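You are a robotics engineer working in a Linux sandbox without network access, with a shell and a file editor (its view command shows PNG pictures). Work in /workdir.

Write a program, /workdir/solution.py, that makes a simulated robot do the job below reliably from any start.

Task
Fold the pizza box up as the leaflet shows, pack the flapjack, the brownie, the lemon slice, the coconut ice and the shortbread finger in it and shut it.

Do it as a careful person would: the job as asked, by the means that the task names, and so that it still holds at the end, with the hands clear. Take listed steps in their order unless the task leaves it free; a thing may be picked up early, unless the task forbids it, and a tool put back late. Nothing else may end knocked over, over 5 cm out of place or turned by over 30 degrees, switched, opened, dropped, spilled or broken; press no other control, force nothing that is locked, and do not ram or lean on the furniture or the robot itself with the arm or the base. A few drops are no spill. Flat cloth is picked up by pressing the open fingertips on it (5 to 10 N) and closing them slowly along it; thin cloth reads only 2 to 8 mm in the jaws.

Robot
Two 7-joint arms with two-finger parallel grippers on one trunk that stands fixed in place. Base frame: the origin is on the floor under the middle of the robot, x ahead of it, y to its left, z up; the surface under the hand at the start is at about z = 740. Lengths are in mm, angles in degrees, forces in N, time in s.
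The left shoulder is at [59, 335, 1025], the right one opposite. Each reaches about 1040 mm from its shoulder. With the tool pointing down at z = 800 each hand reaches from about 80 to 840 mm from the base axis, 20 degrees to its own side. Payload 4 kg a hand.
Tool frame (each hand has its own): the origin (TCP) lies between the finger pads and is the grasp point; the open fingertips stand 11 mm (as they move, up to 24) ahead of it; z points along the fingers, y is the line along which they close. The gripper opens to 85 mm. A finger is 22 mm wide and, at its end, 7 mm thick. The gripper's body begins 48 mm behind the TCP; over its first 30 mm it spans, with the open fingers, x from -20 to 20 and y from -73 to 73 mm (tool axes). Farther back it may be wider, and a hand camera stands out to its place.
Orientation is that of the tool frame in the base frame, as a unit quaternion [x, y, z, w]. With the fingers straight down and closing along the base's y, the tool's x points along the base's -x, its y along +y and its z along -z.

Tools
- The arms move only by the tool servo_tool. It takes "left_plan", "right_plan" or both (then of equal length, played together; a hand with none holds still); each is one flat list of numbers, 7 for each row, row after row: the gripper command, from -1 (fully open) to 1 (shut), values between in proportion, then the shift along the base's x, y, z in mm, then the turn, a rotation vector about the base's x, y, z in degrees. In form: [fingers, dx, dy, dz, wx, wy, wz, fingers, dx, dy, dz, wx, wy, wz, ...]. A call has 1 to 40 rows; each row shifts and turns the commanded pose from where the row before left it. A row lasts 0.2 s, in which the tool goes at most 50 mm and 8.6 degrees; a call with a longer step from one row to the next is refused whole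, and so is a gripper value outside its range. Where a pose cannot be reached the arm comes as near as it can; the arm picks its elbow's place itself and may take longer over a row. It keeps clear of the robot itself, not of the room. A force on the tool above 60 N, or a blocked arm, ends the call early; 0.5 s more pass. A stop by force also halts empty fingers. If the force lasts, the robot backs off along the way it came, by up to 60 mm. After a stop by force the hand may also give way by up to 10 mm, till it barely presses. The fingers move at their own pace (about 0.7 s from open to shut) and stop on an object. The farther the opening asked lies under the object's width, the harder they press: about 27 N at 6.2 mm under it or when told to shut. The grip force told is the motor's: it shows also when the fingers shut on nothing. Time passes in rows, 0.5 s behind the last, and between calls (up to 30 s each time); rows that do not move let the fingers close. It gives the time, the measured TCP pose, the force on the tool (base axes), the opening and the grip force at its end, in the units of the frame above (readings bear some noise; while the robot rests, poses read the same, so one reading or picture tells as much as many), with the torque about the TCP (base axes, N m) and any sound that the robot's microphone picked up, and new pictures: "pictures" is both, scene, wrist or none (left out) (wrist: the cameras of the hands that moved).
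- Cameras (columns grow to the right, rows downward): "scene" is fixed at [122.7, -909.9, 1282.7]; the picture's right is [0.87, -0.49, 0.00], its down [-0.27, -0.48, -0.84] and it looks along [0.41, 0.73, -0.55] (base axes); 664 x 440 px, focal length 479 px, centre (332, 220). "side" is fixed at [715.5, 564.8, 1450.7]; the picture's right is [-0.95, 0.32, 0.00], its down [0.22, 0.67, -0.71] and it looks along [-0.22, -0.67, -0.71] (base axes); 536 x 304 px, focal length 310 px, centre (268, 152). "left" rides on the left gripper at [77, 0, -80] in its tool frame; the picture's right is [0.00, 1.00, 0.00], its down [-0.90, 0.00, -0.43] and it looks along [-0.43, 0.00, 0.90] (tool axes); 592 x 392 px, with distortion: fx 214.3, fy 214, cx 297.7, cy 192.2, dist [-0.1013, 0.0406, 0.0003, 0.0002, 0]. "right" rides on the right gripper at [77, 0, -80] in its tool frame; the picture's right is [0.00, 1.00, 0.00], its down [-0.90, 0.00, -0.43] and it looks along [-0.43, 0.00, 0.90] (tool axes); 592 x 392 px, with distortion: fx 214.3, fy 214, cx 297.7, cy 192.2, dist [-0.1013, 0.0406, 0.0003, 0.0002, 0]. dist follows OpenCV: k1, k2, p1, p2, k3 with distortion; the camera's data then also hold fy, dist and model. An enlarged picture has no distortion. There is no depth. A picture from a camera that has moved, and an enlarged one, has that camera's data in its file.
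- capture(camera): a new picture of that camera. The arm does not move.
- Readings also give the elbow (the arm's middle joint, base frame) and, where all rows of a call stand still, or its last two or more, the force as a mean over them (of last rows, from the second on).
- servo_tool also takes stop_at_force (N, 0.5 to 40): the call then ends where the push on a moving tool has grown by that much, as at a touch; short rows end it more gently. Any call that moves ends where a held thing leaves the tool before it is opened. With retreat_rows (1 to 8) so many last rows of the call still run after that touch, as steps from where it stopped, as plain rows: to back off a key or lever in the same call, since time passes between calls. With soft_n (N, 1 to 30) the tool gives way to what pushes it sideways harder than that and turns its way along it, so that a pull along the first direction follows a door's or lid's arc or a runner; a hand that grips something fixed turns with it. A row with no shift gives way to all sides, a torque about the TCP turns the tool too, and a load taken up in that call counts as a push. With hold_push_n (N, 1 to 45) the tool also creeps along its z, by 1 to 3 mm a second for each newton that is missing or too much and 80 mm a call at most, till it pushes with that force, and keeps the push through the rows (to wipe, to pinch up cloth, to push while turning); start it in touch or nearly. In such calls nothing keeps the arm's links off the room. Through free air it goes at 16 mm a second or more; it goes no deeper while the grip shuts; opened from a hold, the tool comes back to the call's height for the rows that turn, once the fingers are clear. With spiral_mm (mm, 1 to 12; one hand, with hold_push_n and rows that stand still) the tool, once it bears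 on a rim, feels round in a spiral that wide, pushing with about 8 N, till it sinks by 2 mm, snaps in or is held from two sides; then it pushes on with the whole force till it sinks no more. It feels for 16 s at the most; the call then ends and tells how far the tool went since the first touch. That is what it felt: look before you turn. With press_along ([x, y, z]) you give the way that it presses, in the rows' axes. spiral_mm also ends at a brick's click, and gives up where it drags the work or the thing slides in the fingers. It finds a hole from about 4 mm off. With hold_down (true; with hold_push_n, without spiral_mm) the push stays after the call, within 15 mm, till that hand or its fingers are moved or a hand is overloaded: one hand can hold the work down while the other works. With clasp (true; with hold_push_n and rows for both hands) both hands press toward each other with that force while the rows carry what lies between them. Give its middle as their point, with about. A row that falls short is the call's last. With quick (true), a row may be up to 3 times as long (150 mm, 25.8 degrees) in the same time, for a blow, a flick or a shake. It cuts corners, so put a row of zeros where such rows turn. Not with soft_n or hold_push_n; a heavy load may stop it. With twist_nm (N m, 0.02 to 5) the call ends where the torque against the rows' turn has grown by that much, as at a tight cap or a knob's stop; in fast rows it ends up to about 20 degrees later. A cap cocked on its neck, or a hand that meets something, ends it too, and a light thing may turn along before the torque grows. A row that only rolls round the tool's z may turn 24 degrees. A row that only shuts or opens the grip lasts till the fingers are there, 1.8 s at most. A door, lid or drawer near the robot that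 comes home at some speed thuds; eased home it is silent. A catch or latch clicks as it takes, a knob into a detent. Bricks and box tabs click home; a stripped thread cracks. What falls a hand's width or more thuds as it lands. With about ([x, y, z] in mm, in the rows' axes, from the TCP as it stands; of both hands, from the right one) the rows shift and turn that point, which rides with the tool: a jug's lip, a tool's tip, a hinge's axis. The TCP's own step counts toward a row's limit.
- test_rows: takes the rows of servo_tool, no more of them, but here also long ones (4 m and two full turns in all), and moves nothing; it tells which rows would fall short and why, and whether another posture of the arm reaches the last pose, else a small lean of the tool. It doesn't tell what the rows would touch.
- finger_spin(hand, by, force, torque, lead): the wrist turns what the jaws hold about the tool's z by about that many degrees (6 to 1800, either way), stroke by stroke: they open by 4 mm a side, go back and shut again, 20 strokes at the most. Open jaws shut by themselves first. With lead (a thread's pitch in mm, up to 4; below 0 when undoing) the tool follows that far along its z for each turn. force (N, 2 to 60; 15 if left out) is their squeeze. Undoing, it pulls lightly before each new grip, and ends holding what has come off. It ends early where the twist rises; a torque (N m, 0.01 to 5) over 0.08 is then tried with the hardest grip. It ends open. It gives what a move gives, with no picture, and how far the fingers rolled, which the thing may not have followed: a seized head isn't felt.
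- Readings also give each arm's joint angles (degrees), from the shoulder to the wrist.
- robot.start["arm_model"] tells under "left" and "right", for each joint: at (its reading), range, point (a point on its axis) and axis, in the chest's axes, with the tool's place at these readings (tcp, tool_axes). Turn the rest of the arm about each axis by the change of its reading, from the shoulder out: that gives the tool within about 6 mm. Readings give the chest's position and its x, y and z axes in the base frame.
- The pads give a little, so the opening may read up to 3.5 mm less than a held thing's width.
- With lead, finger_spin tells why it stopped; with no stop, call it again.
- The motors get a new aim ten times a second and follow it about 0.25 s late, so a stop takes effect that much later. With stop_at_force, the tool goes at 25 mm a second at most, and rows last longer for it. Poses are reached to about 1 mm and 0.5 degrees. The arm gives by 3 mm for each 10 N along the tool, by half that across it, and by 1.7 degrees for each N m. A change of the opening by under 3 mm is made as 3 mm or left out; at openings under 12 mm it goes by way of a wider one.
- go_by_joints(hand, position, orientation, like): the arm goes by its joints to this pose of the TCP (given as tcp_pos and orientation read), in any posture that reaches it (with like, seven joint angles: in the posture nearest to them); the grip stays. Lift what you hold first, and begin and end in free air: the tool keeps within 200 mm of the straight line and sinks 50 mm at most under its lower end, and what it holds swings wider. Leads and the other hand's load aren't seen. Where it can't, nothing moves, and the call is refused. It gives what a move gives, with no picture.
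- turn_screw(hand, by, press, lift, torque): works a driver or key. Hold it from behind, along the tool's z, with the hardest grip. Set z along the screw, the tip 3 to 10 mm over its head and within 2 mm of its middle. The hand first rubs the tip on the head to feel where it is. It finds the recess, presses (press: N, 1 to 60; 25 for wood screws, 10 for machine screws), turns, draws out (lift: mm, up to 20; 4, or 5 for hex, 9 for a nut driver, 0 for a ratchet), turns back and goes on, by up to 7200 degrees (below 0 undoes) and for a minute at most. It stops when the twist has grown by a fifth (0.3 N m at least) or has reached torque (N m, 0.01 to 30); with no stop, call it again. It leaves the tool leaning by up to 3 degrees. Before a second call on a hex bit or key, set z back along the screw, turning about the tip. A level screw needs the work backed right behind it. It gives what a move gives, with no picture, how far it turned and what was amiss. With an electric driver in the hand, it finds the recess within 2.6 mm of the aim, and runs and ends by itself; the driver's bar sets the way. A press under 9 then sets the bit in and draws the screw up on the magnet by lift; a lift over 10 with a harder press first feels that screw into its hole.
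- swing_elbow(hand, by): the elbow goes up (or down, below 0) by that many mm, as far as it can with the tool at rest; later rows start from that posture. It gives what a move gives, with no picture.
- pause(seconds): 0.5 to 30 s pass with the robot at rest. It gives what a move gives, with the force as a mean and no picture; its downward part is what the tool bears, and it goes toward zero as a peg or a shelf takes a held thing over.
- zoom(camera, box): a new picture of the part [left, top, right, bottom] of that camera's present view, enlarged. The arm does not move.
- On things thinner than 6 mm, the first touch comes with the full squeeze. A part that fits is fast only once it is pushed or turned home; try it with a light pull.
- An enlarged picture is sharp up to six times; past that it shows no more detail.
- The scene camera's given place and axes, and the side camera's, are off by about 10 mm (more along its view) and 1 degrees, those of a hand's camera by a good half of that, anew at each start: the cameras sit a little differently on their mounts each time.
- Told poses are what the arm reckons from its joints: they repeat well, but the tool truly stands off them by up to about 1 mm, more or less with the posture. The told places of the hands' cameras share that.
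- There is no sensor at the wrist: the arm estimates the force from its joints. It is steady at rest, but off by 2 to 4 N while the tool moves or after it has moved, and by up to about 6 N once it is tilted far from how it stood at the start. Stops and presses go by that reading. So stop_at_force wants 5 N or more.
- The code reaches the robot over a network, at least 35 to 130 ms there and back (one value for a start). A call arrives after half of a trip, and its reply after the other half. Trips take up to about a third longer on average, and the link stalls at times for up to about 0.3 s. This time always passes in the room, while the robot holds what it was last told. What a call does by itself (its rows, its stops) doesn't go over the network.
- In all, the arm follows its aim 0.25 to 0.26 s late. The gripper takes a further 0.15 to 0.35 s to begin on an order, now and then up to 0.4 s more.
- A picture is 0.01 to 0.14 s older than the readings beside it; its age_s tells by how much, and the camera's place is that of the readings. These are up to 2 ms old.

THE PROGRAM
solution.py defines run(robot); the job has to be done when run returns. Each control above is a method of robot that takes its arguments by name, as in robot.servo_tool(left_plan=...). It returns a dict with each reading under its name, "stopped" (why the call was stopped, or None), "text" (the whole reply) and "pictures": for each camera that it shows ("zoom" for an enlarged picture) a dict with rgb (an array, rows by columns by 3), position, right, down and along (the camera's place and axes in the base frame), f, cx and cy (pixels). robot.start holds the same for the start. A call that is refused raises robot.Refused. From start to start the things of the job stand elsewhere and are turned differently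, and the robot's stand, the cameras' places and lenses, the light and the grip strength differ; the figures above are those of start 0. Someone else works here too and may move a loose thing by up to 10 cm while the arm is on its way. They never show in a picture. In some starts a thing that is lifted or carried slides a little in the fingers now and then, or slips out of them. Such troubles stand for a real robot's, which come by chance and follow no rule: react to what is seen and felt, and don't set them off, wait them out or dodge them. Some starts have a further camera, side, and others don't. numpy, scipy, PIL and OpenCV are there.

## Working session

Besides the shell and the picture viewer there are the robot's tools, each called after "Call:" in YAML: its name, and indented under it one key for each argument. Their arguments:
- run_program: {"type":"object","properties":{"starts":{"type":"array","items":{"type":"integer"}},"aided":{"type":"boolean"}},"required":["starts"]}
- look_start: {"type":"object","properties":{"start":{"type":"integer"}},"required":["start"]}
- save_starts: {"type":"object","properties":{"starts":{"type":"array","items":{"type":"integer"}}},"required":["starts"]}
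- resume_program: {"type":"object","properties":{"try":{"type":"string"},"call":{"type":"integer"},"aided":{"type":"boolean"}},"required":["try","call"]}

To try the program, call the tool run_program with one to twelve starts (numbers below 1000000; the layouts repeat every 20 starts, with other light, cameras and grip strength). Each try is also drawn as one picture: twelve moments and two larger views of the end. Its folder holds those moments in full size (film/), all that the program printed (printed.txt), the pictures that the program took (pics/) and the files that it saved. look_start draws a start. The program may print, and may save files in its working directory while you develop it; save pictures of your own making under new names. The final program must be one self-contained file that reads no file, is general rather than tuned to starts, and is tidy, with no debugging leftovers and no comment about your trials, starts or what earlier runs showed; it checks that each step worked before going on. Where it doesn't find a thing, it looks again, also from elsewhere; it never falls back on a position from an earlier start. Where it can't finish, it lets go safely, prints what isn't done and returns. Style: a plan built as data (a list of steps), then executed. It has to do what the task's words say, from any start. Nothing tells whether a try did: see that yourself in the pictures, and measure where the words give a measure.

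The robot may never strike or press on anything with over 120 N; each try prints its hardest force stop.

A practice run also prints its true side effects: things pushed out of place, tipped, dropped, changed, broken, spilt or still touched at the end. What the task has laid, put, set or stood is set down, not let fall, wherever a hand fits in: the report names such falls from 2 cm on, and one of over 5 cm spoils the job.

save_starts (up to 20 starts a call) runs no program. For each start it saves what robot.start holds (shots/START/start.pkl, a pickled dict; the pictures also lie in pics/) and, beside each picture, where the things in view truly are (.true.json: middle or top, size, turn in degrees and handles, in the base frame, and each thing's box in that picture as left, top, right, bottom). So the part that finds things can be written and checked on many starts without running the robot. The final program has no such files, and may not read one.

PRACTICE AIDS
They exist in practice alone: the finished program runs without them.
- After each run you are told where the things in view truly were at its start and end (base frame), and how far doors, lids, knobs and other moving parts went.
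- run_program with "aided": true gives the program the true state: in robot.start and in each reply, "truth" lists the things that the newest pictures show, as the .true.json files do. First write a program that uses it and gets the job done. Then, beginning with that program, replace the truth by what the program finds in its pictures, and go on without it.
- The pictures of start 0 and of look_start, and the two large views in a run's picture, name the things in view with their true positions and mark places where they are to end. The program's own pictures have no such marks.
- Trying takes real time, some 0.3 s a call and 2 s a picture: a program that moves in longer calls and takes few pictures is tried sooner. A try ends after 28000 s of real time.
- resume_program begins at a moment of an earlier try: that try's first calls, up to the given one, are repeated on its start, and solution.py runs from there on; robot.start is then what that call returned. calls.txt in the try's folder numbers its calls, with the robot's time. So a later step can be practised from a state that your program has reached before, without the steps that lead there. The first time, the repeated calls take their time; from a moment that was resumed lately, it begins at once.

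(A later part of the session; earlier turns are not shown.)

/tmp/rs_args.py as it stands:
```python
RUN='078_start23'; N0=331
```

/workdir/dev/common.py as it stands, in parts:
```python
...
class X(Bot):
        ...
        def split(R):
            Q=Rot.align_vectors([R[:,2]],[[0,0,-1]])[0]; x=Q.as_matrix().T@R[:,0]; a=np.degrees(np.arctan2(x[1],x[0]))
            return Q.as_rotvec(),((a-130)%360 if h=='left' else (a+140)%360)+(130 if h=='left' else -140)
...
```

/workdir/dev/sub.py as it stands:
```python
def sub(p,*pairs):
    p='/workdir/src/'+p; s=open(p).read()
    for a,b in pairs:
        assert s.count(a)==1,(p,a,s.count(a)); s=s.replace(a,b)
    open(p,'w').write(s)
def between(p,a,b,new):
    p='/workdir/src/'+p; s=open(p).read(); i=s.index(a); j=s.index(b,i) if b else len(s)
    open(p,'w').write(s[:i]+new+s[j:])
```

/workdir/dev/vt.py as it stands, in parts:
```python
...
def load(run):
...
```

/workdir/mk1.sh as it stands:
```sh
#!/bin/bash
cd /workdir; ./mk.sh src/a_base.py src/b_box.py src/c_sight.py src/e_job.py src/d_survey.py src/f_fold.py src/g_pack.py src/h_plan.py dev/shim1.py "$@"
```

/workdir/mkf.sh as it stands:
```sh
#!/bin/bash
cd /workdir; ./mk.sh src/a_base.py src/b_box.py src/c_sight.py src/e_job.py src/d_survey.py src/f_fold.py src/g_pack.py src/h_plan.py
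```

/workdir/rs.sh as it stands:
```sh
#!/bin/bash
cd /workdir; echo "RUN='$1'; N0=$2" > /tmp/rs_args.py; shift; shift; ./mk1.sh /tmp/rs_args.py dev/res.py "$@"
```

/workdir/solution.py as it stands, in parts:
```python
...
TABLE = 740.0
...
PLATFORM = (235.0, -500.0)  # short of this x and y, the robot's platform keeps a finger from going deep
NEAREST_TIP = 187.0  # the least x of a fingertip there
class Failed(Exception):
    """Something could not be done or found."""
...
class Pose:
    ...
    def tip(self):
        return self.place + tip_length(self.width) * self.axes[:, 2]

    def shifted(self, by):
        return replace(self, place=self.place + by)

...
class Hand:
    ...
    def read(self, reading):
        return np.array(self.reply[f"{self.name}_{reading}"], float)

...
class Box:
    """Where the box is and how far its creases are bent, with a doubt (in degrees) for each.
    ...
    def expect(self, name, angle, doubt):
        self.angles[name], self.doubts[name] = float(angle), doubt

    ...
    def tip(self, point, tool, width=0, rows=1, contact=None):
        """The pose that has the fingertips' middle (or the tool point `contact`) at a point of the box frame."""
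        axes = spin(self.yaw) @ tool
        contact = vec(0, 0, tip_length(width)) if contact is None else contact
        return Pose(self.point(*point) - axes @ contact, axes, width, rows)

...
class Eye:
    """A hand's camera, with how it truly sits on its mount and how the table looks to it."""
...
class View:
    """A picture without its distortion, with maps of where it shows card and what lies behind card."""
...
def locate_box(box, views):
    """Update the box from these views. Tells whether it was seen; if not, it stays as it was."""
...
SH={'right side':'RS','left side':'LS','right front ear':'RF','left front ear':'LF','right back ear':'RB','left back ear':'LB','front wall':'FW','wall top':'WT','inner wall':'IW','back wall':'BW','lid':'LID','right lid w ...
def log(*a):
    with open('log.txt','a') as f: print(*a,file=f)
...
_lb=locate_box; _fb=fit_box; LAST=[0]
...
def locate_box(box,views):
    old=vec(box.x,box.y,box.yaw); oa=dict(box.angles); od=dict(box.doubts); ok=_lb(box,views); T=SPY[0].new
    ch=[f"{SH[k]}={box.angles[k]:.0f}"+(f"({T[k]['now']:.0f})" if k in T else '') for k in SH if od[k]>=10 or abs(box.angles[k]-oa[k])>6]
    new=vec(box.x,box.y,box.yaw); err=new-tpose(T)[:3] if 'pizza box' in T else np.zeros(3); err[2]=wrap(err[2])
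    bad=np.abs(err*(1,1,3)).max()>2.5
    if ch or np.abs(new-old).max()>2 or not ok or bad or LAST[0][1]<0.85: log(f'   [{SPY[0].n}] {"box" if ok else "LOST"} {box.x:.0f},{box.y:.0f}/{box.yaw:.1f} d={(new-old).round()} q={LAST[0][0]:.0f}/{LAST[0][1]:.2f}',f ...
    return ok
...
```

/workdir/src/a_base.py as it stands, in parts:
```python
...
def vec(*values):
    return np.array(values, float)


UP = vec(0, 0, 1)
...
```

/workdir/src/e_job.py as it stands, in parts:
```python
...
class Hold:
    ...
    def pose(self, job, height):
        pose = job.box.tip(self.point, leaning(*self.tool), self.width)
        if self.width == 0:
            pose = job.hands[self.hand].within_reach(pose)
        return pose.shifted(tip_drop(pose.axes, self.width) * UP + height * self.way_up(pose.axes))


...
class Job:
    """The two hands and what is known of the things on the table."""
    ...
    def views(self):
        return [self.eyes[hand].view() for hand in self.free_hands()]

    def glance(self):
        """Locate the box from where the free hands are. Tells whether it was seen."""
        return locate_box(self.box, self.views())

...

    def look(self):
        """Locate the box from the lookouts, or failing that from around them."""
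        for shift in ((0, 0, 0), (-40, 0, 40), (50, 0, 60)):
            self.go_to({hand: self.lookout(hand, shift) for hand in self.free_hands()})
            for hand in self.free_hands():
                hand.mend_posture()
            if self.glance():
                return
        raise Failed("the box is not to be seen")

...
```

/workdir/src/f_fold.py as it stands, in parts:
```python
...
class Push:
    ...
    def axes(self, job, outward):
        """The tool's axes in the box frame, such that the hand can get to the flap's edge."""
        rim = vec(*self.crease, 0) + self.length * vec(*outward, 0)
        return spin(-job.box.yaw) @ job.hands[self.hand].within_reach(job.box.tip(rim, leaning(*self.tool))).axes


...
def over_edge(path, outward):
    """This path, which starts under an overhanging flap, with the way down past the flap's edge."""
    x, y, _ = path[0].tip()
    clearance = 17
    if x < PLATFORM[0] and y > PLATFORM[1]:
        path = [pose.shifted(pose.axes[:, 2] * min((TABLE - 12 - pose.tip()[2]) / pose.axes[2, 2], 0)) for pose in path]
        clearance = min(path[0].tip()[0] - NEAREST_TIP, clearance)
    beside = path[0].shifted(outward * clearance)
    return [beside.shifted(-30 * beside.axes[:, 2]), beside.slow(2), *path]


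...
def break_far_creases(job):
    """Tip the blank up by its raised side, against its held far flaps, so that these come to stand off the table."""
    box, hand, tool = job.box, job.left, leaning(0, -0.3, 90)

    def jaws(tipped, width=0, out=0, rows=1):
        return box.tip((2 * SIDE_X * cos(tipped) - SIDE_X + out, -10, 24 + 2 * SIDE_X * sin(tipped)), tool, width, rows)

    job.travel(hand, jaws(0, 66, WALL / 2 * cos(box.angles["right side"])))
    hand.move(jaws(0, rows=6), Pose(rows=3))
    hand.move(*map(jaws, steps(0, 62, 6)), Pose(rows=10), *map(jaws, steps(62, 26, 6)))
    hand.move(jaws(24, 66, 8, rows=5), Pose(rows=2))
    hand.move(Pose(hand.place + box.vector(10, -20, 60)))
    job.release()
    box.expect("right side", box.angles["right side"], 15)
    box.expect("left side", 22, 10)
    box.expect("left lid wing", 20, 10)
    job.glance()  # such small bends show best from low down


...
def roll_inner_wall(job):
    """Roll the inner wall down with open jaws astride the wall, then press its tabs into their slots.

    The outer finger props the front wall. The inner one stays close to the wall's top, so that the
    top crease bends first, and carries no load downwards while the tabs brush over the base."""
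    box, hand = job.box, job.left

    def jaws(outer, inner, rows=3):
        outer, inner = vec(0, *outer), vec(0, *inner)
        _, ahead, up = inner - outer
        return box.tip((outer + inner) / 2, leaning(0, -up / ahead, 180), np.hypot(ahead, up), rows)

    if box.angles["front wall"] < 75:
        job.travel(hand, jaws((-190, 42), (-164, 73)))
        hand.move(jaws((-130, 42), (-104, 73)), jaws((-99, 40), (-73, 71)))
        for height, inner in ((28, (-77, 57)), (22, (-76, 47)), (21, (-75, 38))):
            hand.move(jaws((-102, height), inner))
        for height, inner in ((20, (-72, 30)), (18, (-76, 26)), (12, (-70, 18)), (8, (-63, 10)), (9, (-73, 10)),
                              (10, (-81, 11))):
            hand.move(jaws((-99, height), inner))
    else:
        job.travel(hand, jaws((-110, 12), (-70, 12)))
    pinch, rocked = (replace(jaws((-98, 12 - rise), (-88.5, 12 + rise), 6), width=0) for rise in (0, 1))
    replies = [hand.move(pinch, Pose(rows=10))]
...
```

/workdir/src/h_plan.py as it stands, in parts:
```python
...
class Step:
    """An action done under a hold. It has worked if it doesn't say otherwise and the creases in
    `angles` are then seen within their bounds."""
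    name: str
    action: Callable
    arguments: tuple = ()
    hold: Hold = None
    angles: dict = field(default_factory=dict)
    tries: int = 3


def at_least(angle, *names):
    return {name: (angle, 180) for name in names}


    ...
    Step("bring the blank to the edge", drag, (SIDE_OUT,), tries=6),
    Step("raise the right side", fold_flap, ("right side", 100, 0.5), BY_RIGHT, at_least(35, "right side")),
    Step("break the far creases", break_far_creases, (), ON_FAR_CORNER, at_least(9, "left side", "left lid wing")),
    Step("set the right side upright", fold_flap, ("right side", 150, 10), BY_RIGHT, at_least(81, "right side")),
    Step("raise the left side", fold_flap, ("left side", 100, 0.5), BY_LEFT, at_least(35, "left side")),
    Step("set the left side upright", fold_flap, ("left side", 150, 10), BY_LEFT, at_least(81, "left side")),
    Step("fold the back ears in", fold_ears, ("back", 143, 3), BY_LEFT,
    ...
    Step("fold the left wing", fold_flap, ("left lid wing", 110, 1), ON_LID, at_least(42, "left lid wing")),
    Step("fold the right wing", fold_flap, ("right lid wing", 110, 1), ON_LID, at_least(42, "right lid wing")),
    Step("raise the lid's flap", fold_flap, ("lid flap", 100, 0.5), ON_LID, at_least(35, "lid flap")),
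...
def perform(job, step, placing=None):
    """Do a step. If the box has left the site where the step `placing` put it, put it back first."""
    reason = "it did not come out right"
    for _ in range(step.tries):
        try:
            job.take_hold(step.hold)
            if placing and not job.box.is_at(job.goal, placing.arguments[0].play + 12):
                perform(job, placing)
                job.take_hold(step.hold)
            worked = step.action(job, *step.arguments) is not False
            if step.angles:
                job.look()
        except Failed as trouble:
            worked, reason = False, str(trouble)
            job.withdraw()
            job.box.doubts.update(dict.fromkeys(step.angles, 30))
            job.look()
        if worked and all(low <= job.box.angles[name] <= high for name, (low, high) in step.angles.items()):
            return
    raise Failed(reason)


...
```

```bash
cd /workdir
python - <<'E'
import sys; sys.path.insert(0,'dev')
from sub import sub
sub('f_fold.py',("((28, (-77, 57)), (22, (-76, 47)), (21, (-75, 38)))","((29, (-78, 57)), (22, (-77, 47)), (21, (-75, 38)))"),
('''    The outer finger props the front wall. The inner one stays close to the wall's top, so that the
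    top crease bends first, and carries no load downwards while the tabs brush over the base."""''',
'''    The outer finger props the front wall. While the top crease bends, the inner one keeps that wall
    short of upright, or it would stand in the sides' way; while the tabs brush over the base, it
    carries no load downwards."""'''),
('''    x, y, _ = path[0].tip()
    clearance = 17
    if x < PLATFORM[0] and y > PLATFORM[1]:
        path = [pose.shifted(pose.axes[:, 2] * min((TABLE - 12 - pose.tip()[2]) / pose.axes[2, 2], 0)) for pose in path]
        clearance = min(path[0].tip()[0] - NEAREST_TIP, clearance)
    beside = path[0].shifted(outward * clearance)
''','''    def drawn_back(pose, depth):
        return pose.shifted(pose.axes[:, 2] * min((TABLE - depth - pose.tip()[2]) / pose.axes[2, 2], 0))

    x, y, _ = path[0].tip()
    beside = path[0].shifted(17 * outward)
    if x < PLATFORM[0] and y > PLATFORM[1]:
        path, beside = [drawn_back(pose, 20) for pose in path], drawn_back(beside, 12)
        beside = beside.shifted(min(beside.tip()[0] - NEAREST_TIP, 0) * outward)
'''))
sub('e_job.py',('''    def look(self):
        """Locate the box from the lookouts, or failing that from around them."""
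''','''    def look(self, close_ups=()):
        """Locate the box from the lookouts, or failing that from around them.

        Angles that look alike from there are told apart by views from close up."""
'''),('''            if self.glance():
                return
        raise Failed("the box is not''','''            views = self.views()
            if close_ups and locate_box(self.box, [*views, *close_ups]) or locate_box(self.box, views):
                return
        raise Failed("the box is not'''))
sub('h_plan.py',("    for _ in range(step.tries):","    for attempt in range(step.tries):"),
("placing.arguments[0].play + 12)","placing.arguments[0].play + (2 if attempt else 12))"),
("""            if step.angles:
                job.look()""","""            if step.angles:
                job.look(job.views())"""))
E
cat > dev/joint.py <<'E'
# compare the joint fit with that from the lookout alone
_look=Job.look
def look(job,close_ups=()):
    if not close_ups: return _look(job)
    old=replace(job.box,angles=dict(job.box.angles),doubts=dict(job.box.doubts)); names=[k for k in SH if old.doubts[k]>=10]
    got=[]; _v=job.views
    job.views=lambda:(got.append(_v()),got[-1])[1]
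    try: _look(job,close_ups)
    finally: del job.views
    ok=_lb(old,got[0]); log('      alone',ok,*[f'{SH[k]}={old.angles[k]:.0f}' for k in names],f'q={LAST[0][0]:.0f}/{LAST[0][1]:.2f}')
Job.look=look
E
./mk1.sh dev/joint.py; python -c "import ast;ast.parse(open('solution.py').read())"; cat src/d_survey.py | sed -n 1,70p
```

```text
# ---------------------------------------------------------------------------------------------
# Finding things
# ---------------------------------------------------------------------------------------------

POSTURE = vec(-15, 28, -45, 85, 20, 75, 55)  # joint angles from which either arm reaches all over the box
CAKE_LOOKOUTS = ((130, 40, 360), (310, 100, 360), (220, 200, 270), (220, -20, 270), (170, -110, 360), (110, 140, 310))


def find_blank(job):
    """Bring both arms into their working posture, high over the table, and look for the blank."""
    lookouts = (job.right, vec(450, -330, 1030), 90), (job.left, vec(470, 60, 1030), 270)
    for shift in ((0, 0, 0), (-40, -60, 50), (40, 60, 50), (0, 30, 0)):
        if not all([hand.go_by_joints(place + shift, leaning(0, 0, azimuth), POSTURE)
                    for hand, place, azimuth in lookouts]):
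            continue
        views, job.box = job.views(), Box(460, -220, 175)
        search_box(job.box, views, 200, 50)
        if fit_box(replace(job.box), views, list(job.eyes.values()), (12, 9, 6, 4))[0] > 80:
            return True
    return False


def calibrate(job):
    """Work out from the flat blank, seen two ways round, how the cameras truly sit. Then find the table's edge."""
    box, views = job.box, []
    across = {hand: hand.within_reach(box.tip((0, y, 230), leaning(0, y / 1500, azimuth), 85))
              for hand, y, azimuth in ((job.left, -150, 90), (job.right, 170, 270))}
    for poses in (across, {hand: job.lookout(hand) for hand in across}):
        job.go_to(poses)
        views += job.views()
    search_box(box, views[2:], 130, 35)
    count, share = fit_box(box, views, list(job.eyes.values()), (12, 9, 9, 6, 4, 3, 3))
    job.edge = locate_edge(views, box.y)
    return bool(count > 400 and share > 0.92)


def count_cakes(job):
    """Look over the left part of the table, from ever more places, until all the loose cakes are found."""
    hand, views = job.left, []
    for inset, y, azimuth in CAKE_LOOKOUTS:
        job.travel(hand, hand.within_reach(Pose(vec(job.edge.x + inset, y, 1040), leaning(0, 0, azimuth), 85)))
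        views.append(job.eyes[hand].view())
        if len(views) > 3:
            limit = SURE_MISFIT if len(views) < len(CAKE_LOOKOUTS) else WORST_MISFIT
            loose = find_cakes(views, job.edge, [job.cakes[name] for name in job.packed], limit)
            if len(loose) + len(job.packed) == len(SIZES):
                job.cakes.update({name: replace(cake, z=job.box.level(cake.foot())) for name, cake in loose.items()})
                return
    raise Failed("not all of the cakes are to be seen")


def spot_cake(job, name, play=12, limit=SURE_MISFIT):
    """Find a cake near where it should be, from where the left hand is. Tells whether it was there."""
    cake = job.cakes[name]
    seen, misfit = fit_cake(cake, [job.eyes[job.left].view()], 20, 20)
    if misfit > limit:
        return False
    job.cakes[name] = replace(seen, z=job.box.level(seen.foot()))
    return bool(np.hypot(seen.x - cake.x, seen.y - cake.y) < play and abs(wrap(seen.yaw - cake.yaw)) < 12)
```

Call:
run_program:
  starts: [35,26,37,32]
  aided: true

```text
start 35: the program ran to its end; ended at 755 s after 458 calls; force stops 0; side effects: none; picture: runs/087_start35/film.png
truly, at the start (base frame, mm): pizza box middle [373.0, -193.0, 741.0], turned 172.0 degrees; flapjack middle [510.0, 217.0, 749.0], turned -74.0 degrees; pizza box inside top [373.0, -194.0, 743.0], turned 172.0 degrees; brownie middle [353.0, 148.0, 750.0], turned 162.0 degrees; lemon slice middle [477.0, 137.0, 750.0], turned 165.0 degrees; coconut ice middle [295.0, 220.0, 750.0], turned -87.0 degrees; shortbread finger middle [414.0, 230.0, 748.0], turned 81.0 degrees; pizza box left front ear middle [505.0, -89.0, 741.0], turned to -0.0 degrees (shut 90.0, open 0.0); pizza box left side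 middle [487.0, -210.0, 741.0], turned to 0.0 degrees (shut 90.0, open 0.0); pizza box front wall middle [391.0, -73.0, 741.0], turned to -0.0 degrees (shut 90.0, open 0.0); pizza box wall top middle [395.0, -46.0, 741.0], turned to -0.0 degrees (shut 90.0, open 0.0); pizza box inner wall middle [399.0, -20.0, 741.0], turned to 0.0 degrees (shut 90.0, open 0.0); box leaflet middle [726.0, -317.0, 873.0], turned -103.0 degrees; pizza box left back ear middle [469.0, -329.0, 741.0], turned to 0.0 degrees (shut 90.0, open 0.0); pizza box back wall middle [355.0, -312.0, 741.0], turned to -0.0 degrees (shut 90.0, open 0.0); pizza box right front ear middle [277.0, -55.0, 741.0], turned to -0.0 degrees (shut 90.0, open 0.0)
truly, at the end (base frame, mm): pizza box middle [457.0, -115.0, 741.0], turned 165.0 degrees; flapjack middle [482.0, -165.0, 752.0], turned -105.0 degrees; pizza box inside top [457.0, -116.0, 743.0], turned 165.0 degrees; brownie middle [409.0, -157.0, 753.0], turned 165.0 degrees; lemon slice middle [501.0, -91.0, 753.0], turned 75.0 degrees; coconut ice middle [436.0, -55.0, 753.0], turned -15.0 degrees; shortbread finger middle [424.0, -104.0, 751.0], turned 165.0 degrees; pizza box wall top middle [482.0, -24.0, 790.0], turned to 81.6 degrees (shut 90.0, open 0.0); pizza box front wall middle [483.0, -21.0, 766.0], turned to 89.5 degrees (shut 90.0, open 0.0); pizza box inner wall middle [481.0, -28.0, 767.0], turned to 97.5 degrees (shut 90.0, open 0.0); pizza box right front ear middle [421.0, -8.0, 766.0], turned to 89.6 degrees (shut 90.0, open 0.0); pizza box lid flap middle [479.0, -35.0, 763.0], turned to 100.2 degrees (shut 90.0, open 0.0); pizza box back wall middle [432.0, -207.0, 766.0], turned to 90.7 degrees (shut 90.0, open 0.0); pizza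 box right back ear middle [371.0, -185.0, 766.0], turned to 96.4 degrees (shut 90.0, open 0.0); pizza box left front ear middle [542.0, -41.0, 766.0], turned to 89.6 degrees (shut 90.0, open 0.0); pizza box left back ear middle [496.0, -219.0, 766.0], turned to 95.7 degrees (shut 90.0, open 0.0)
truly, parts that move: pizza box left front ear turns from 90 (shut) to 0 (open) degrees: -0 at the start, -27.9 to 147.1 on the way, 89.6 at the end; pizza box left side turns from 90 (shut) to 0 (open) degrees: 0 at the start, 0 to 146.4 on the way, 89.8 at the end; pizza box front wall turns from 90 (shut) to 0 (open) degrees: -0 at the start, -0 to 92.7 on the way, 89.5 at the end; pizza box wall top turns from 90 (shut) to 0 (open) degrees: -0 at the start, -0 to 97.9 on the way, 81.6 at the end; pizza box inner wall turns from 90 (shut) to 0 (open) degrees: 0 at the start, 0 to 109.1 on the way, 97.5 at the end; pizza box left back ear turns from 90 (shut) to 0 (open) degrees: 0 at the start, -27.9 to 163.1 on the way, 95.7 at the end; pizza box back wall turns from 90 (shut) to 0 (open) degrees: -0 at the start, -0.2 to 90.7 on the way, 90.7 at the end; pizza box right front ear turns from 90 (shut) to 0 (open) degrees: -0 at the start, -22.8 to 145.7 on the way, 89.6 at the end
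The box is folded, packed and shut.

start 26: the program ran to its end; ended at 743 s after 457 calls; force stops 0; side effects: none; picture: runs/087_start26/film.png
truly, at the start (base frame, mm): pizza box middle [360.0, -161.0, 741.0], turned -163.0 degrees; flapjack middle [434.0, 159.0, 749.0], turned -28.0 degrees; pizza box inside top [361.0, -163.0, 743.0], turned -163.0 degrees; brownie middle [276.0, 90.0, 750.0], turned -92.0 degrees; lemon slice middle [403.0, 247.0, 750.0], turned 40.0 degrees; coconut ice middle [605.0, 201.0, 750.0], turned 29.0 degrees; shortbread finger middle [590.0, 64.0, 748.0], turned 76.0 degrees; box leaflet middle [698.0, -230.0, 873.0], turned -89.0 degrees; pizza box left side middle [471.0, -128.0, 741.0], turned to 0.0 degrees (shut 90.0, open 0.0); pizza box left back ear middle [505.0, -243.0, 741.0], turned to 0.0 degrees (shut 90.0, open 0.0); pizza box back wall middle [395.0, -277.0, 741.0], turned to -0.0 degrees (shut 90.0, open 0.0); pizza box left front ear middle [436.0, -11.0, 741.0], turned to -0.0 degrees (shut 90.0, open 0.0); pizza box left lid wing middle [530.0, -361.0, 741.0], turned to 0.0 degrees (shut 90.0, open 0.0); pizza box front wall middle [326.0, -45.0, 741.0], turned to -0.0 degrees (shut 90.0, open 0.0); pizza box lid middle [428.0, -388.0, 741.0], turned to 0.0 degrees (shut 90.0, open 0.0); pizza box wall top middle [318.0, -19.0, 741.0], turned to -0.0 degrees (shut 90.0, open 0.0)
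truly, at the end (base frame, mm): pizza box middle [456.0, -117.0, 741.0], turned 165.0 degrees; flapjack middle [480.0, -167.0, 752.0], turned -105.0 degrees; pizza box inside top [456.0, -119.0, 743.0], turned 165.0 degrees; brownie middle [408.0, -159.0, 753.0], turned -15.0 degrees; lemon slice middle [500.0, -91.0, 753.0], turned 75.0 degrees; coconut ice middle [434.0, -58.0, 753.0], turned -15.0 degrees; shortbread finger middle [421.0, -107.0, 751.0], turned 165.0 degrees; pizza box wall top middle [480.0, -27.0, 790.0], turned to 81.6 degrees (shut 90.0, open 0.0); pizza box front wall middle [481.0, -24.0, 766.0], turned to 89.5 degrees (shut 90.0, open 0.0); pizza box inner wall middle [479.0, -31.0, 767.0], turned to 97.5 degrees (shut 90.0, open 0.0); pizza box right front ear middle [420.0, -11.0, 766.0], turned to 89.6 degrees (shut 90.0, open 0.0); pizza box lid flap middle [477.0, -37.0, 765.0], turned to 100.8 degrees (shut 90.0, open 0.0); pizza box back wall middle [432.0, -210.0, 766.0], turned to 90.7 degrees (shut 90.0, open 0.0); pizza box left front ear middle [540.0, -43.0, 766.0], turned to 89.6 degrees (shut 90.0, open 0.0); pizza box right back ear middle [370.0, -188.0, 766.0], turned to 96.8 degrees (shut 90.0, open 0.0); pizza box left back ear middle [496.0, -221.0, 766.0], turned to 96.2 degrees (shut 90.0, open 0.0)
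truly, parts that move: pizza box left side turns from 90 (shut) to 0 (open) degrees: 0 at the start, 0 to 146.5 on the way, 89.8 at the end; pizza box left back ear turns from 90 (shut) to 0 (open) degrees: 0 at the start, -27.9 to 163.7 on the way, 96.2 at the end; pizza box back wall turns from 90 (shut) to 0 (open) degrees: -0 at the start, -0 to 90.7 on the way, 90.7 at the end; pizza box left front ear turns from 90 (shut) to 0 (open) degrees: -0 at the start, -27.9 to 147.5 on the way, 89.6 at the end; pizza box left lid wing turns from 90 (shut) to 0 (open) degrees: 0 at the start, -0.1 to 104 on the way, 87.8 at the end; pizza box front wall turns from 90 (shut) to 0 (open) degrees: -0 at the start, -0 to 92.4 on the way, 89.5 at the end; pizza box lid turns from 90 (shut) to 0 (open) degrees: 0 at the start, 0 to 91 on the way, 91 at the end; pizza box wall top turns from 90 (shut) to 0 (open) degrees: -0 at the start, -0 to 98.5 on the way, 81.6 at the end
The box is folded, packed and shut.

start 37: the program ran to its end; ended at 731 s after 438 calls; force stops 0; side effects: none; picture: runs/087_start37/film.png
truly, at the start (base frame, mm): pizza box middle [396.0, -184.0, 741.0], turned -179.0 degrees; flapjack middle [294.0, 90.0, 749.0], turned -89.0 degrees; pizza box inside top [396.0, -186.0, 743.0], turned -179.0 degrees; brownie middle [559.0, 271.0, 750.0], turned 154.0 degrees; lemon slice middle [491.0, 138.0, 750.0], turned 53.0 degrees; coconut ice middle [552.0, 31.0, 750.0], turned -61.0 degrees; shortbread finger middle [316.0, 230.0, 748.0], turned 95.0 degrees; pizza box left side middle [512.0, -183.0, 741.0], turned to 0.0 degrees (shut 90.0, open 0.0); pizza box left front ear middle [511.0, -60.0, 741.0], turned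 to -0.0 degrees (shut 90.0, open 0.0); pizza box front wall middle [395.0, -63.0, 741.0], turned to -0.0 degrees (shut 90.0, open 0.0); pizza box left back ear middle [513.0, -303.0, 741.0], turned to 0.0 degrees (shut 90.0, open 0.0); pizza box wall top middle [395.0, -36.0, 741.0], turned to -0.0 degrees (shut 90.0, open 0.0); box leaflet middle [791.0, -171.0, 873.0], turned -88.0 degrees; pizza box inner wall middle [395.0, -9.0, 741.0], turned to 0.0 degrees (shut 90.0, open 0.0); pizza box back wall middle [398.0, -305.0, 741.0], turned to -0.0 degrees (shut 90.0, open 0.0); pizza box right side middle [281.0, -185.0, 741.0], turned to 0.0 degrees (shut 90.0, open 0.0)
truly, at the end (base frame, mm): pizza box middle [456.0, -121.0, 741.0], turned 164.0 degrees; flapjack middle [480.0, -172.0, 752.0], turned 75.0 degrees; pizza box inside top [456.0, -123.0, 743.0], turned 164.0 degrees; lemon slice middle [499.0, -97.0, 753.0], turned 75.0 degrees; coconut ice middle [435.0, -63.0, 753.0], turned -16.0 degrees; pizza box wall top middle [482.0, -31.0, 790.0], turned to 80.6 degrees (shut 90.0, open 0.0); pizza box front wall middle [482.0, -28.0, 766.0], turned to 89.5 degrees (shut 90.0, open 0.0); pizza box inner wall middle [480.0, -35.0, 767.0], turned to 98.4 degrees (shut 90.0, open 0.0); pizza box lid flap middle [478.0, -42.0, 766.0], turned to 102.9 degrees (shut 90.0, open 0.0); pizza box right front ear middle [421.0, -15.0, 766.0], turned to 89.6 degrees (shut 90.0, open 0.0); pizza box back wall middle [431.0, -214.0, 766.0], turned to 90.7 degrees (shut 90.0, open 0.0); pizza box right back ear middle [370.0, -191.0, 766.0], turned to 96.1 degrees (shut 90.0, open 0.0); pizza box left front ear middle [542.0, -48.0, 766.0], turned to 89.6 degrees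 (shut 90.0, open 0.0); pizza box left back ear middle [495.0, -226.0, 766.0], turned to 96.3 degrees (shut 90.0, open 0.0); pizza box lid middle [455.0, -125.0, 787.0], turned to 90.7 degrees (shut 90.0, open 0.0); pizza box right lid wing middle [371.0, -99.0, 768.0], turned to 87.7 degrees (shut 90.0, open 0.0)
truly, parts that move: pizza box left side turns from 90 (shut) to 0 (open) degrees: 0 at the start, -0.1 to 146.4 on the way, 89.4 at the end; pizza box left front ear turns from 90 (shut) to 0 (open) degrees: -0 at the start, -27.9 to 148.4 on the way, 89.6 at the end; pizza box front wall turns from 90 (shut) to 0 (open) degrees: -0 at the start, -0 to 92.5 on the way, 89.5 at the end; pizza box left back ear turns from 90 (shut) to 0 (open) degrees: 0 at the start, -27.9 to 164.1 on the way, 96.3 at the end; pizza box wall top turns from 90 (shut) to 0 (open) degrees: -0 at the start, -0 to 98 on the way, 80.6 at the end; pizza box inner wall turns from 90 (shut) to 0 (open) degrees: 0 at the start, 0 to 109 on the way, 98.4 at the end; pizza box back wall turns from 90 (shut) to 0 (open) degrees: -0 at the start, -0.2 to 90.7 on the way, 90.7 at the end; pizza box right side turns from 90 (shut) to 0 (open) degrees: 0 at the start, 0 to 143.8 on the way, 89.4 at the end
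The box is folded, packed and shut.

start 32: the program ran to its end; ended at 734 s after 439 calls; force stops 0; side effects: none; picture: runs/087_start32/film.png
truly, at the start (base frame, mm): pizza box middle [480.0, -235.0, 741.0], turned 178.0 degrees; flapjack middle [657.0, 53.0, 749.0], turned 13.0 degrees; pizza box inside top [480.0, -237.0, 743.0], turned 178.0 degrees; brownie middle [453.0, 40.0, 750.0], turned 95.0 degrees; lemon slice middle [566.0, 110.0, 750.0], turned -98.0 degrees; coconut ice middle [386.0, 58.0, 750.0], turned -154.0 degrees; shortbread finger middle [538.0, 38.0, 748.0], turned -163.0 degrees; pizza box left side middle [595.0, -239.0, 741.0], turned to 0.0 degrees (shut 90.0, open 0.0); pizza box left back ear middle [591.0, -359.0, 741.0], turned to 0.0 degrees (shut 90.0, open 0.0); pizza box back wall middle [476.0, -356.0, 741.0], turned to -0.0 degrees (shut 90.0, open 0.0); pizza box left front ear middle [599.0, -117.0, 741.0], turned to -0.0 degrees (shut 90.0, open 0.0); pizza box front wall middle [483.0, -115.0, 741.0], turned to -0.0 degrees (shut 90.0, open 0.0); pizza box wall top middle [484.0, -87.0, 741.0], turned to -0.0 degrees (shut 90.0, open 0.0); pizza box right side middle [364.0, -232.0, 741.0], turned to 0.0 degrees (shut 90.0, open 0.0); pizza box inner wall middle [485.0, -60.0, 741.0], turned to 0.0 degrees (shut 90.0, open 0.0); pizza box right back ear middle [360.0, -352.0, 741.0], turned to 0.0 degrees (shut 90.0, open 0.0)
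truly, at the end (base frame, mm): pizza box middle [460.0, -116.0, 741.0], turned 166.0 degrees; flapjack middle [484.0, -166.0, 752.0], turned -104.0 degrees; pizza box inside top [460.0, -118.0, 743.0], turned 166.0 degrees; brownie middle [412.0, -160.0, 753.0], turned 76.0 degrees; lemon slice middle [503.0, -92.0, 753.0], turned -105.0 degrees; coconut ice middle [438.0, -55.0, 753.0], turned 165.0 degrees; shortbread finger middle [425.0, -104.0, 751.0], turned 165.0 degrees; pizza box wall top middle [483.0, -25.0, 790.0], turned to 80.4 degrees (shut 90.0, open 0.0); pizza box front wall middle [484.0, -22.0, 766.0], turned to 89.5 degrees (shut 90.0, open 0.0); pizza box inner wall middle [482.0, -29.0, 767.0], turned to 98.6 degrees (shut 90.0, open 0.0); pizza box right front ear middle [422.0, -10.0, 766.0], turned to 89.6 degrees (shut 90.0, open 0.0); pizza box lid flap middle [480.0, -37.0, 765.0], turned to 102.9 degrees (shut 90.0, open 0.0); pizza box back wall middle [437.0, -210.0, 766.0], turned to 90.7 degrees (shut 90.0, open 0.0); pizza box right back ear middle [375.0, -187.0, 766.0], turned to 98.3 degrees (shut 90.0, open 0.0); pizza box left front ear middle [543.0, -41.0, 766.0], turned to 89.6 degrees (shut 90.0, open 0.0); pizza box lid middle [459.0, -120.0, 787.0], turned to 90.9 degrees (shut 90.0, open 0.0)
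truly, parts that move: pizza box left side turns from 90 (shut) to 0 (open) degrees: 0 at the start, 0 to 146.3 on the way, 89.5 at the end; pizza box left back ear turns from 90 (shut) to 0 (open) degrees: 0 at the start, -27.9 to 163.2 on the way, 95.8 at the end; pizza box back wall turns from 90 (shut) to 0 (open) degrees: -0 at the start, -0.1 to 90.7 on the way, 90.7 at the end; pizza box left front ear turns from 90 (shut) to 0 (open) degrees: -0 at the start, -27.9 to 148.1 on the way, 89.6 at the end; pizza box front wall turns from 90 (shut) to 0 (open) degrees: -0 at the start, -0 to 92.6 on the way, 89.5 at the end; pizza box wall top turns from 90 (shut) to 0 (open) degrees: -0 at the start, -0 to 97.8 on the way, 80.4 at the end; pizza box right side turns from 90 (shut) to 0 (open) degrees: 0 at the start, 0 to 143.7 on the way, 89.5 at the end; pizza box inner wall turns from 90 (shut) to 0 (open) degrees: 0 at the start, 0 to 108.9 on the way, 98.6 at the end
The box is folded, packed and shut.
```

```bash
cd /workdir; ./sm.sh 087_start35 087_start26 087_start37 087_start32; python - <<'E'
import re,collections
D=collections.defaultdict(list)
for s in (35,26,37,32):
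    L=open(f'runs/087_start{s}/log.txt').read().split('\n'); step=''
    for i,l in enumerate(L):
        if l and not l.startswith(' '): step=l.split(' @')[0]
        if 'alone' in l:
            A=dict(re.findall(r'(\w+)=(-?\d+)(?= )',l)); P=L[i-1]
            for k,e,t in re.findall(r'([A-Z]+)=(-?\d+)(?:\((-?\d+)\))?',P):
                if k in A and (t or k in('RS','LS','FL','LID','RW','LW')): D[step[:22],k].append(f"{t or '?'}:{e}/{A[k]}")
for k,v in D.items(): print(*k,'|',*v)
E
```

```text
== 087_start35 end 458 755.0 real 1106
  find the cakes @12 | [20] cakes br 354,146 m1.7 e2 fl 510,216 m1.6 e1 co 294,221 m1.9 e2 le 477,136 m1.8 e1 sh 414,231 m2.2 e1
  slide the box back onto th | [346] ELBOW right [-42.6, 14.9, -30.2, 102.2, -6.7, 68.2, 15.2]
  pack the coconut ice @390 | [401] stop: stopped in row 4 (left hand): the held thing left the tool; the commanded pose is now the
== 087_start26 end 457 743.3 real 1117
  fold the left wing @275 | [289] CLOSE look True d=[ 3.4 -2.7 -0.7] q=186/0.88
  pack the brownie @360 | [374] brow misfit 2.53 d=[-2.8  1.8  2. ] err=[-1.4  0.3]
  pack the lemon slice @374 | [380] stop: stopped in row 6 (left hand): the held thing left the tool; the commanded pose is now the
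  pack the coconut ice @389 | [400] stop: stopped in row 4 (left hand): the held thing left the tool; the commanded pose is now the
== 087_start37 end 438 730.5 real 1060
  slide the box back onto th | [327] ELBOW right [-42.2, 14.8, -29.5, 102.1, -7.1, 68.3, 15.6]
== 087_start32 end 439 733.2 real 1067
  pack the flapjack @328 | [334] stop: stopped in row 6 (left hand): the held thing left the tool; the commanded pose is now the
  pack the brownie @343 | [349] stop: stopped in row 6 (left hand): the held thing left the tool; the commanded pose is now the
  pack the brownie @343 | [349] grip w 44.2 f 0.0
raise the right side RS | 49:49/44 48:49/47 49:49/49 49:50/45
set the right side upr RS | 86:81/81 86:83/83 85:82/83 85:84/84
raise the left side LS | 47:47/48 48:47/48 47:47/47 47:47/47
set the left side upri LS | 87:87/86 87:87/87 87:85/86 87:87/86
fold the back ears in RB | 82:77/84 81:79/80 82:79/84 84:80/80
fold the back ears in LB | 82:81/83 81:81/82 83:82/82 81:80/82
fold the front ears in RF | 82:82/84 83:84/84 82:85/84 83:88/84
fold the front ears in LF | 83:83/82 83:83/83 84:85/82 84:85/83
raise the front wall FW | 48:49/40 48:48/39 48:49/39 48:49/36
raise the front wall WT | 27:12/43 28:13/42 27:10/33 27:22/36
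press the back ears ho RB | 97:87/92 97:91/92 97:95/92 99:88/92
press the back ears ho LB | 96:96/92 97:96/92 97:97/92 96:95/92
fold the left wing LW | 56:55/56 56:55/56 55:54/55 58:55/57
fold the right wing RW | 55:56/60 52:54/56 54:55/61 53:54/56
raise the lid's flap FL | 50:49/48 47:47/46 50:48/48 47:46/46
fold the lid's flap ov FL | 100:102/102 101:107/103 103:107/102 103:95/101
shut the lid BW | 91:91/90 91:91/90 91:90/91 91:90/90
shut the lid LID | ?:90/86 ?:98/87 ?:95/88 91:86/86
```

```bash
cd /workdir; python - <<'E'
import re,collections,glob
D=collections.defaultdict(list)
for f in sorted(glob.glob('runs/0[678]*/log.txt')):
    if f[5:8]=='087' or int(f[5:8])<67: continue
    step=''
    for l in open(f):
        if l and not l.startswith(' '): step=l.split(' @')[0]
        elif '] box' in l:
            for k,e in re.findall(r' ([A-Z]+)=(-?\d+)',l): D[step[:24],k].append(int(e))
want={'raise the right side':['RS'],'break the far creases':['LS','LW'],'set the right side uprig':['RS'],'raise the left side':['LS'],'set the left side uprigh':['LS'],'fold the back ears in':['RB','LB'],'fold the front ears in':['RF','LF'],'raise the front wall':['FW'],'press the back ears home':['RB','LB'],'raise the back wall':['BW'],'fold the left wing':['LW'],'fold the right wing':['RW'],"raise the lid's flap":['FL'],"fold the lid's flap over":['FL'],'shut the lid':['BW','LID']}
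for s,ks in want.items():
    for k in ks:
        v=sorted(D[s,k]); print(s,k,len(v),v[:5],'..',v[-2:])
E
for s in 35 26 37 32; do grep -A12 "^break the far" runs/087_start$s/log.txt | grep "LS=" | cut -c1-120; done; grep -A3 "^raise the back wall" runs/087_start3[57]/log.txt | grep "BW\|alone" | cut -c1-140
```

```text
raise the right side RS 28 [-1, -1, 0, 6, 7] .. [52, 52]
break the far creases LS 24 [20, 21, 21, 21, 21] .. [25, 25]
break the far creases LW 26 [9, 11, 11, 16, 17] .. [21, 21]
set the right side uprig RS 22 [78, 83, 84, 84, 84] .. [87, 88]
raise the left side LS 21 [45, 46, 47, 48, 48] .. [51, 51]
set the left side uprigh LS 21 [85, 85, 85, 86, 86] .. [87, 87]
fold the back ears in RB 21 [76, 83, 83, 83, 83] .. [84, 84]
fold the back ears in LB 21 [79, 79, 81, 82, 82] .. [83, 83]
fold the front ears in RF 21 [84, 84, 84, 84, 84] .. [84, 85]
fold the front ears in LF 21 [75, 79, 79, 82, 82] .. [83, 83]
raise the front wall FW 21 [36, 37, 38, 38, 38] .. [42, 44]
press the back ears home RB 19 [88, 88, 91, 91, 91] .. [93, 93]
press the back ears home LB 19 [92, 92, 92, 92, 92] .. [92, 92]
raise the back wall BW 19 [22, 22, 22, 22, 22] .. [23, 27]
fold the left wing LW 24 [17, 25, 26, 27, 55] .. [57, 57]
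fold the right wing RW 20 [57, 58, 58, 58, 59] .. [62, 63]
raise the lid's flap FL 20 [43, 43, 45, 45, 46] .. [50, 53]
fold the lid's flap over FL 21 [92, 100, 102, 102, 102] .. [104, 104]
shut the lid BW 19 [90, 90, 90, 90, 90] .. [91, 91]
shut the lid LID 19 [86, 86, 86, 86, 86] .. [87, 88]
   [97] box 349,-287/178.2 d=[ 3.  1. -0.] q=345/0.95  RS=48(49) LS=23(22) LW=19(20)
   [142] box 349,-289/177.9 d=[-0. -1. -0.] q=390/0.95  LS=47(47)
      alone True LS=48 q=253/0.98
   [97] box 344,-287/181.0 d=[ 2.  2. -1.] q=310/0.96  RS=49(48) LS=23(21) LW=19(19)
   [142] box 343,-289/180.4 d=[-2. -2. -1.] q=349/0.96  LS=47(48)
      alone True LS=48 q=226/0.97
   [79] box 349,-285/178.9 d=[ 3.  1. -1.] q=334/0.93  RS=49(49) LS=25(22) LW=21(20)
   [124] box 347,-288/178.8 d=[-1. -1. -0.] q=381/0.95  LS=47(47)
      alone True LS=47 q=246/0.97
   [79] box 437,-286/177.9 d=[ 5.  1. -1.] q=348/0.92  RS=47(49) LS=26(22) LW=21(20)
   [124] box 436,-287/177.8 d=[-1. -0. -0.] q=395/0.98  LS=47(47)
      alone True LS=47 q=245/0.98
runs/087_start35/log.txt-   [276] box 271,-339/179.1 d=[ 0. -0. -0.] q=202/0.88  BW=22 LID=-3
runs/087_start35/log.txt-      alone True BW=22 q=192/0.99
runs/087_start37/log.txt-   [257] box 275,-339/178.9 d=[ 1. -0. -0.] q=188/0.85  BW=23 LID=-4
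runs/087_start37/log.txt-      alone True BW=22 q=184/1.00
```

```bash
cd /workdir; python - <<'E'
import sys; sys.path.insert(0,'dev')
from sub import sub
sub('h_plan.py',('''    `angles` are then seen within their bounds."""''','''    `angles` are then seen within their bounds, with `close_up` also from where the action ended."""'''),
("    tries: int = 3\n","    tries: int = 3\n    close_up: bool = False\n"),
("job.look(job.views())","job.look(job.views() if step.close_up else ())"),
('''BY_RIGHT, at_least(35, "right side")),''','''BY_RIGHT, at_least(35, "right side"),
         close_up=True),'''),
('''at_least(9, "left side", "left lid wing")),''','''at_least(9, "left side", "left lid wing"),
         close_up=True),'''),
('''at_least(42, "right lid wing")),''','''at_least(42, "right lid wing"),
         close_up=True),'''),
('''at_least(81, "right side")''','''at_least(78, "right side")'''),
('''at_least(81, "left side")''','''at_least(78, "left side")'''))
sub('f_fold.py',("    job.glance()  # such small bends show best from low down\n",""))
E
./mkf.sh; cat > /tmp/j.py <<'E'
import pickle,sys; sys.path.insert(0,'.')
from solution import *
import copy
for s in (35,26,37,32):
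    D=pickle.load(open(f'runs/087_start{s}/data.pkl','rb'))
    P=[p for p in D['pics'] if p['step']=='break the far creases'][-6:]
    st=next(v for v in D['states'].values() if v['step']=='break the far creases')
    def V(p):
        e=Eye(None,type('H',(),{'name':p['cam']})); e.mount,e.table=st['eyes'][p['cam']]
        return View(e,{**p['pic'],'rgb':cv2.imdecode(p['pic']['rgb'],1)})
    for name,idx in (('joint',(4,5,0,1)),('alone',(4,5))):
        for lie in (0,1):
            b=Box(**copy.deepcopy(P[0]['box']))
            if lie: b.expect('left side',0,10); b.expect('left lid wing',0,10); b.expect('right side',0,15)
            ok=locate_box(b,[V(P[i]) for i in idx]); print(s,name,'prior0' if lie else '',ok,*[round(b.angles[k]) for k in('right side','left side','left lid wing')],end=' | ')
    print()
E
python /tmp/j.py
```

```text
35 joint  True 48 23 20 | 35 joint prior0 True 48 23 20 | 35 alone  True 46 22 18 | 35 alone prior0 True 46 22 18 | 
26 joint  True 49 23 19 | 26 joint prior0 True 49 23 19 | 26 alone  True 48 19 16 | 26 alone prior0 True 48 19 16 | 
37 joint  True 50 25 21 | 37 joint prior0 True 50 25 21 | 37 alone  True 48 21 18 | 37 alone prior0 True 47 21 18 | 
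32 joint  True 48 25 20 | 32 joint prior0 True 48 25 20 | 32 alone  True 47 21 17 | 32 alone prior0 True 47 21 17 | 
```

```bash
cd /workdir; cat dev/res.py; grep -n "^raise the right\|^break" runs/087_start35/log.txt
cat > /tmp/x4.py <<'E'
STOP='set the right side upright'
_sw=Box.swing; MISS=[1]
def swing(self,*a):
    p=_sw(self,*a)
    if MISS[0]:
        MISS[0]=0; log('   MISS'); return [q.shifted(vec(-4,0,0)+UP*0) .shifted(UP*max(0,TABLE+12-q.tip()[2])) for q in p]
    return p
Box.swing=swing
E
./rs.sh 087_start35 $(grep "^raise the right" runs/087_start35/log.txt | sed 's/.*@\([0-9]*\).*/\1/') /tmp/x4.py; cat /tmp/rs_args.py
```

```text
def restore(robot):
    S=pickle.load(open(f'/workdir/runs/{RUN}/data.pkl','rb'))['states']; K=max(k for k in S if k<=N0); st=S[K]
    job=Job(robot); job.box=Box(**st['box']); job.edge=Edge(*st['edge']); job.cakes={k:Cake(**c) for k,c in st['cakes'].items()}
    job.packed=st.get('packed',{k for k,c in job.cakes.items() if c.z>741})
    job.goal=Box(**(st.get('goal') or st['box']))
    job.hold=globals()[st['hold']] if st['hold'] else None
    for h in job.hands.values():
        job.eyes[h].mount,job.eyes[h].table=st['eyes'][h.name]; h.holding=st['hands'][h.name][3]
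        if K==N0: h.place,h.axes,h.width,h.holding=st['hands'][h.name]
    robot.job=job
    return job,st['step']
def _run(robot):
    job,name=restore(robot)
    if 'experiment' in globals(): return experiment(job)
    names=[s.name for s in PLAN]
    for step in PLAN[names.index(name):]:
        prev=[s for s in PLAN[:PLAN.index(step)+1] if s.action in (drag,slide)]
        try: perform(job,step,prev[-1] if prev and prev[-1] is not step else None)
        except (Failed,robot.Refused) as t: print('Could not',step.name,t); job.withdraw(); return
        if step.name==globals().get('STOP'): return
9:raise the right side @56 j3 -22 -30
12:break the far creases @73 j3 -23 -33
RUN='087_start35'; N0=56
```

Call:
resume_program:
  try: "087_start35"
  call: 56
  aided: true

```text
start 35: the program ran to its end; ended at 199 s after 70 calls; force stops 0; side effects: wj box is still touched; picture: runs/088_start35/film.png
truly, at the start (base frame, mm): pizza box middle [373.0, -193.0, 741.0], turned 172.0 degrees; flapjack middle [510.0, 217.0, 749.0], turned -74.0 degrees; pizza box inside top [373.0, -194.0, 743.0], turned 172.0 degrees; brownie middle [353.0, 148.0, 750.0], turned 162.0 degrees; lemon slice middle [477.0, 137.0, 750.0], turned 165.0 degrees; coconut ice middle [295.0, 220.0, 750.0], turned -87.0 degrees; shortbread finger middle [414.0, 230.0, 748.0], turned 81.0 degrees; pizza box left front ear middle [505.0, -89.0, 741.0], turned to -0.0 degrees (shut 90.0, open 0.0); pizza box left side middle [487.0, -210.0, 741.0], turned to 0.0 degrees (shut 90.0, open 0.0); pizza box front wall middle [391.0, -73.0, 741.0], turned to -0.0 degrees (shut 90.0, open 0.0); pizza box wall top middle [395.0, -46.0, 741.0], turned to -0.0 degrees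 (shut 90.0, open 0.0); pizza box inner wall middle [399.0, -20.0, 741.0], turned to 0.0 degrees (shut 90.0, open 0.0); box leaflet middle [726.0, -317.0, 873.0], turned -103.0 degrees; pizza box left back ear middle [469.0, -329.0, 741.0], turned to 0.0 degrees (shut 90.0, open 0.0); pizza box back wall middle [355.0, -312.0, 741.0], turned to -0.0 degrees (shut 90.0, open 0.0); pizza box right front ear middle [277.0, -55.0, 741.0], turned to -0.0 degrees (shut 90.0, open 0.0)
truly, at the end (base frame, mm): pizza box middle [349.0, -288.0, 741.0], turned 178.0 degrees; flapjack middle [510.0, 217.0, 749.0], turned -74.0 degrees; pizza box inside top [349.0, -290.0, 743.0], turned 178.0 degrees; brownie middle [353.0, 148.0, 750.0], turned 162.0 degrees; lemon slice middle [477.0, 137.0, 750.0], turned 165.0 degrees; coconut ice middle [295.0, 220.0, 750.0], turned -87.0 degrees; shortbread finger middle [414.0, 230.0, 748.0], turned 81.0 degrees; pizza box back wall middle [345.0, -409.0, 741.0], turned to 0.0 degrees (shut 90.0, open 0.0); pizza box right side middle [255.0, -285.0, 766.0], turned to 84.8 degrees (shut 90.0, open 0.0); pizza box left side middle [463.0, -292.0, 750.0], turned to 21.7 degrees (shut 90.0, open 0.0); pizza box left back ear middle [459.0, -412.0, 751.0], turned to 0.8 degrees (shut 90.0, open 0.0); pizza box right back ear middle [248.0, -405.0, 765.0], turned to -7.5 degrees (shut 90.0, open 0.0); pizza box front wall middle [353.0, -167.0, 742.0], turned to 0.0 degrees (shut 90.0, open 0.0); pizza box lid middle [341.0, -524.0, 741.0], turned to -0.0 degrees (shut 90.0, open 0.0); pizza box wall top middle [354.0, -140.0, 742.0], turned to -0.0 degrees (shut 90.0, open 0.0); pizza box left front ear middle [467.0, -169.0, 750.0],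 turned to 0.0 degrees (shut 90.0, open 0.0)
truly, parts that move: pizza box left front ear turns from 90 (shut) to 0 (open) degrees: -0 at the start, -0 to -0 on the way, 0 at the end; pizza box left side turns from 90 (shut) to 0 (open) degrees: 0 at the start, -0.1 to 25.8 on the way, 21.7 at the end; pizza box front wall turns from 90 (shut) to 0 (open) degrees: -0 at the start, -0 to -0 on the way, 0 at the end; pizza box wall top turns from 90 (shut) to 0 (open) degrees: -0 at the start, -0 to -0 on the way, -0 at the end; pizza box inner wall turns from 90 (shut) to 0 (open) degrees: 0 at the start, 0 to 0 on the way, -0 at the end; pizza box left back ear turns from 90 (shut) to 0 (open) degrees: 0 at the start, 0 to 0.8 on the way, 0.8 at the end; pizza box back wall turns from 90 (shut) to 0 (open) degrees: -0 at the start, -0.2 to -0 on the way, 0 at the end; pizza box right front ear turns from 90 (shut) to 0 (open) degrees: -0 at the start, -19.4 to -0 on the way, -7.5 at the end
```

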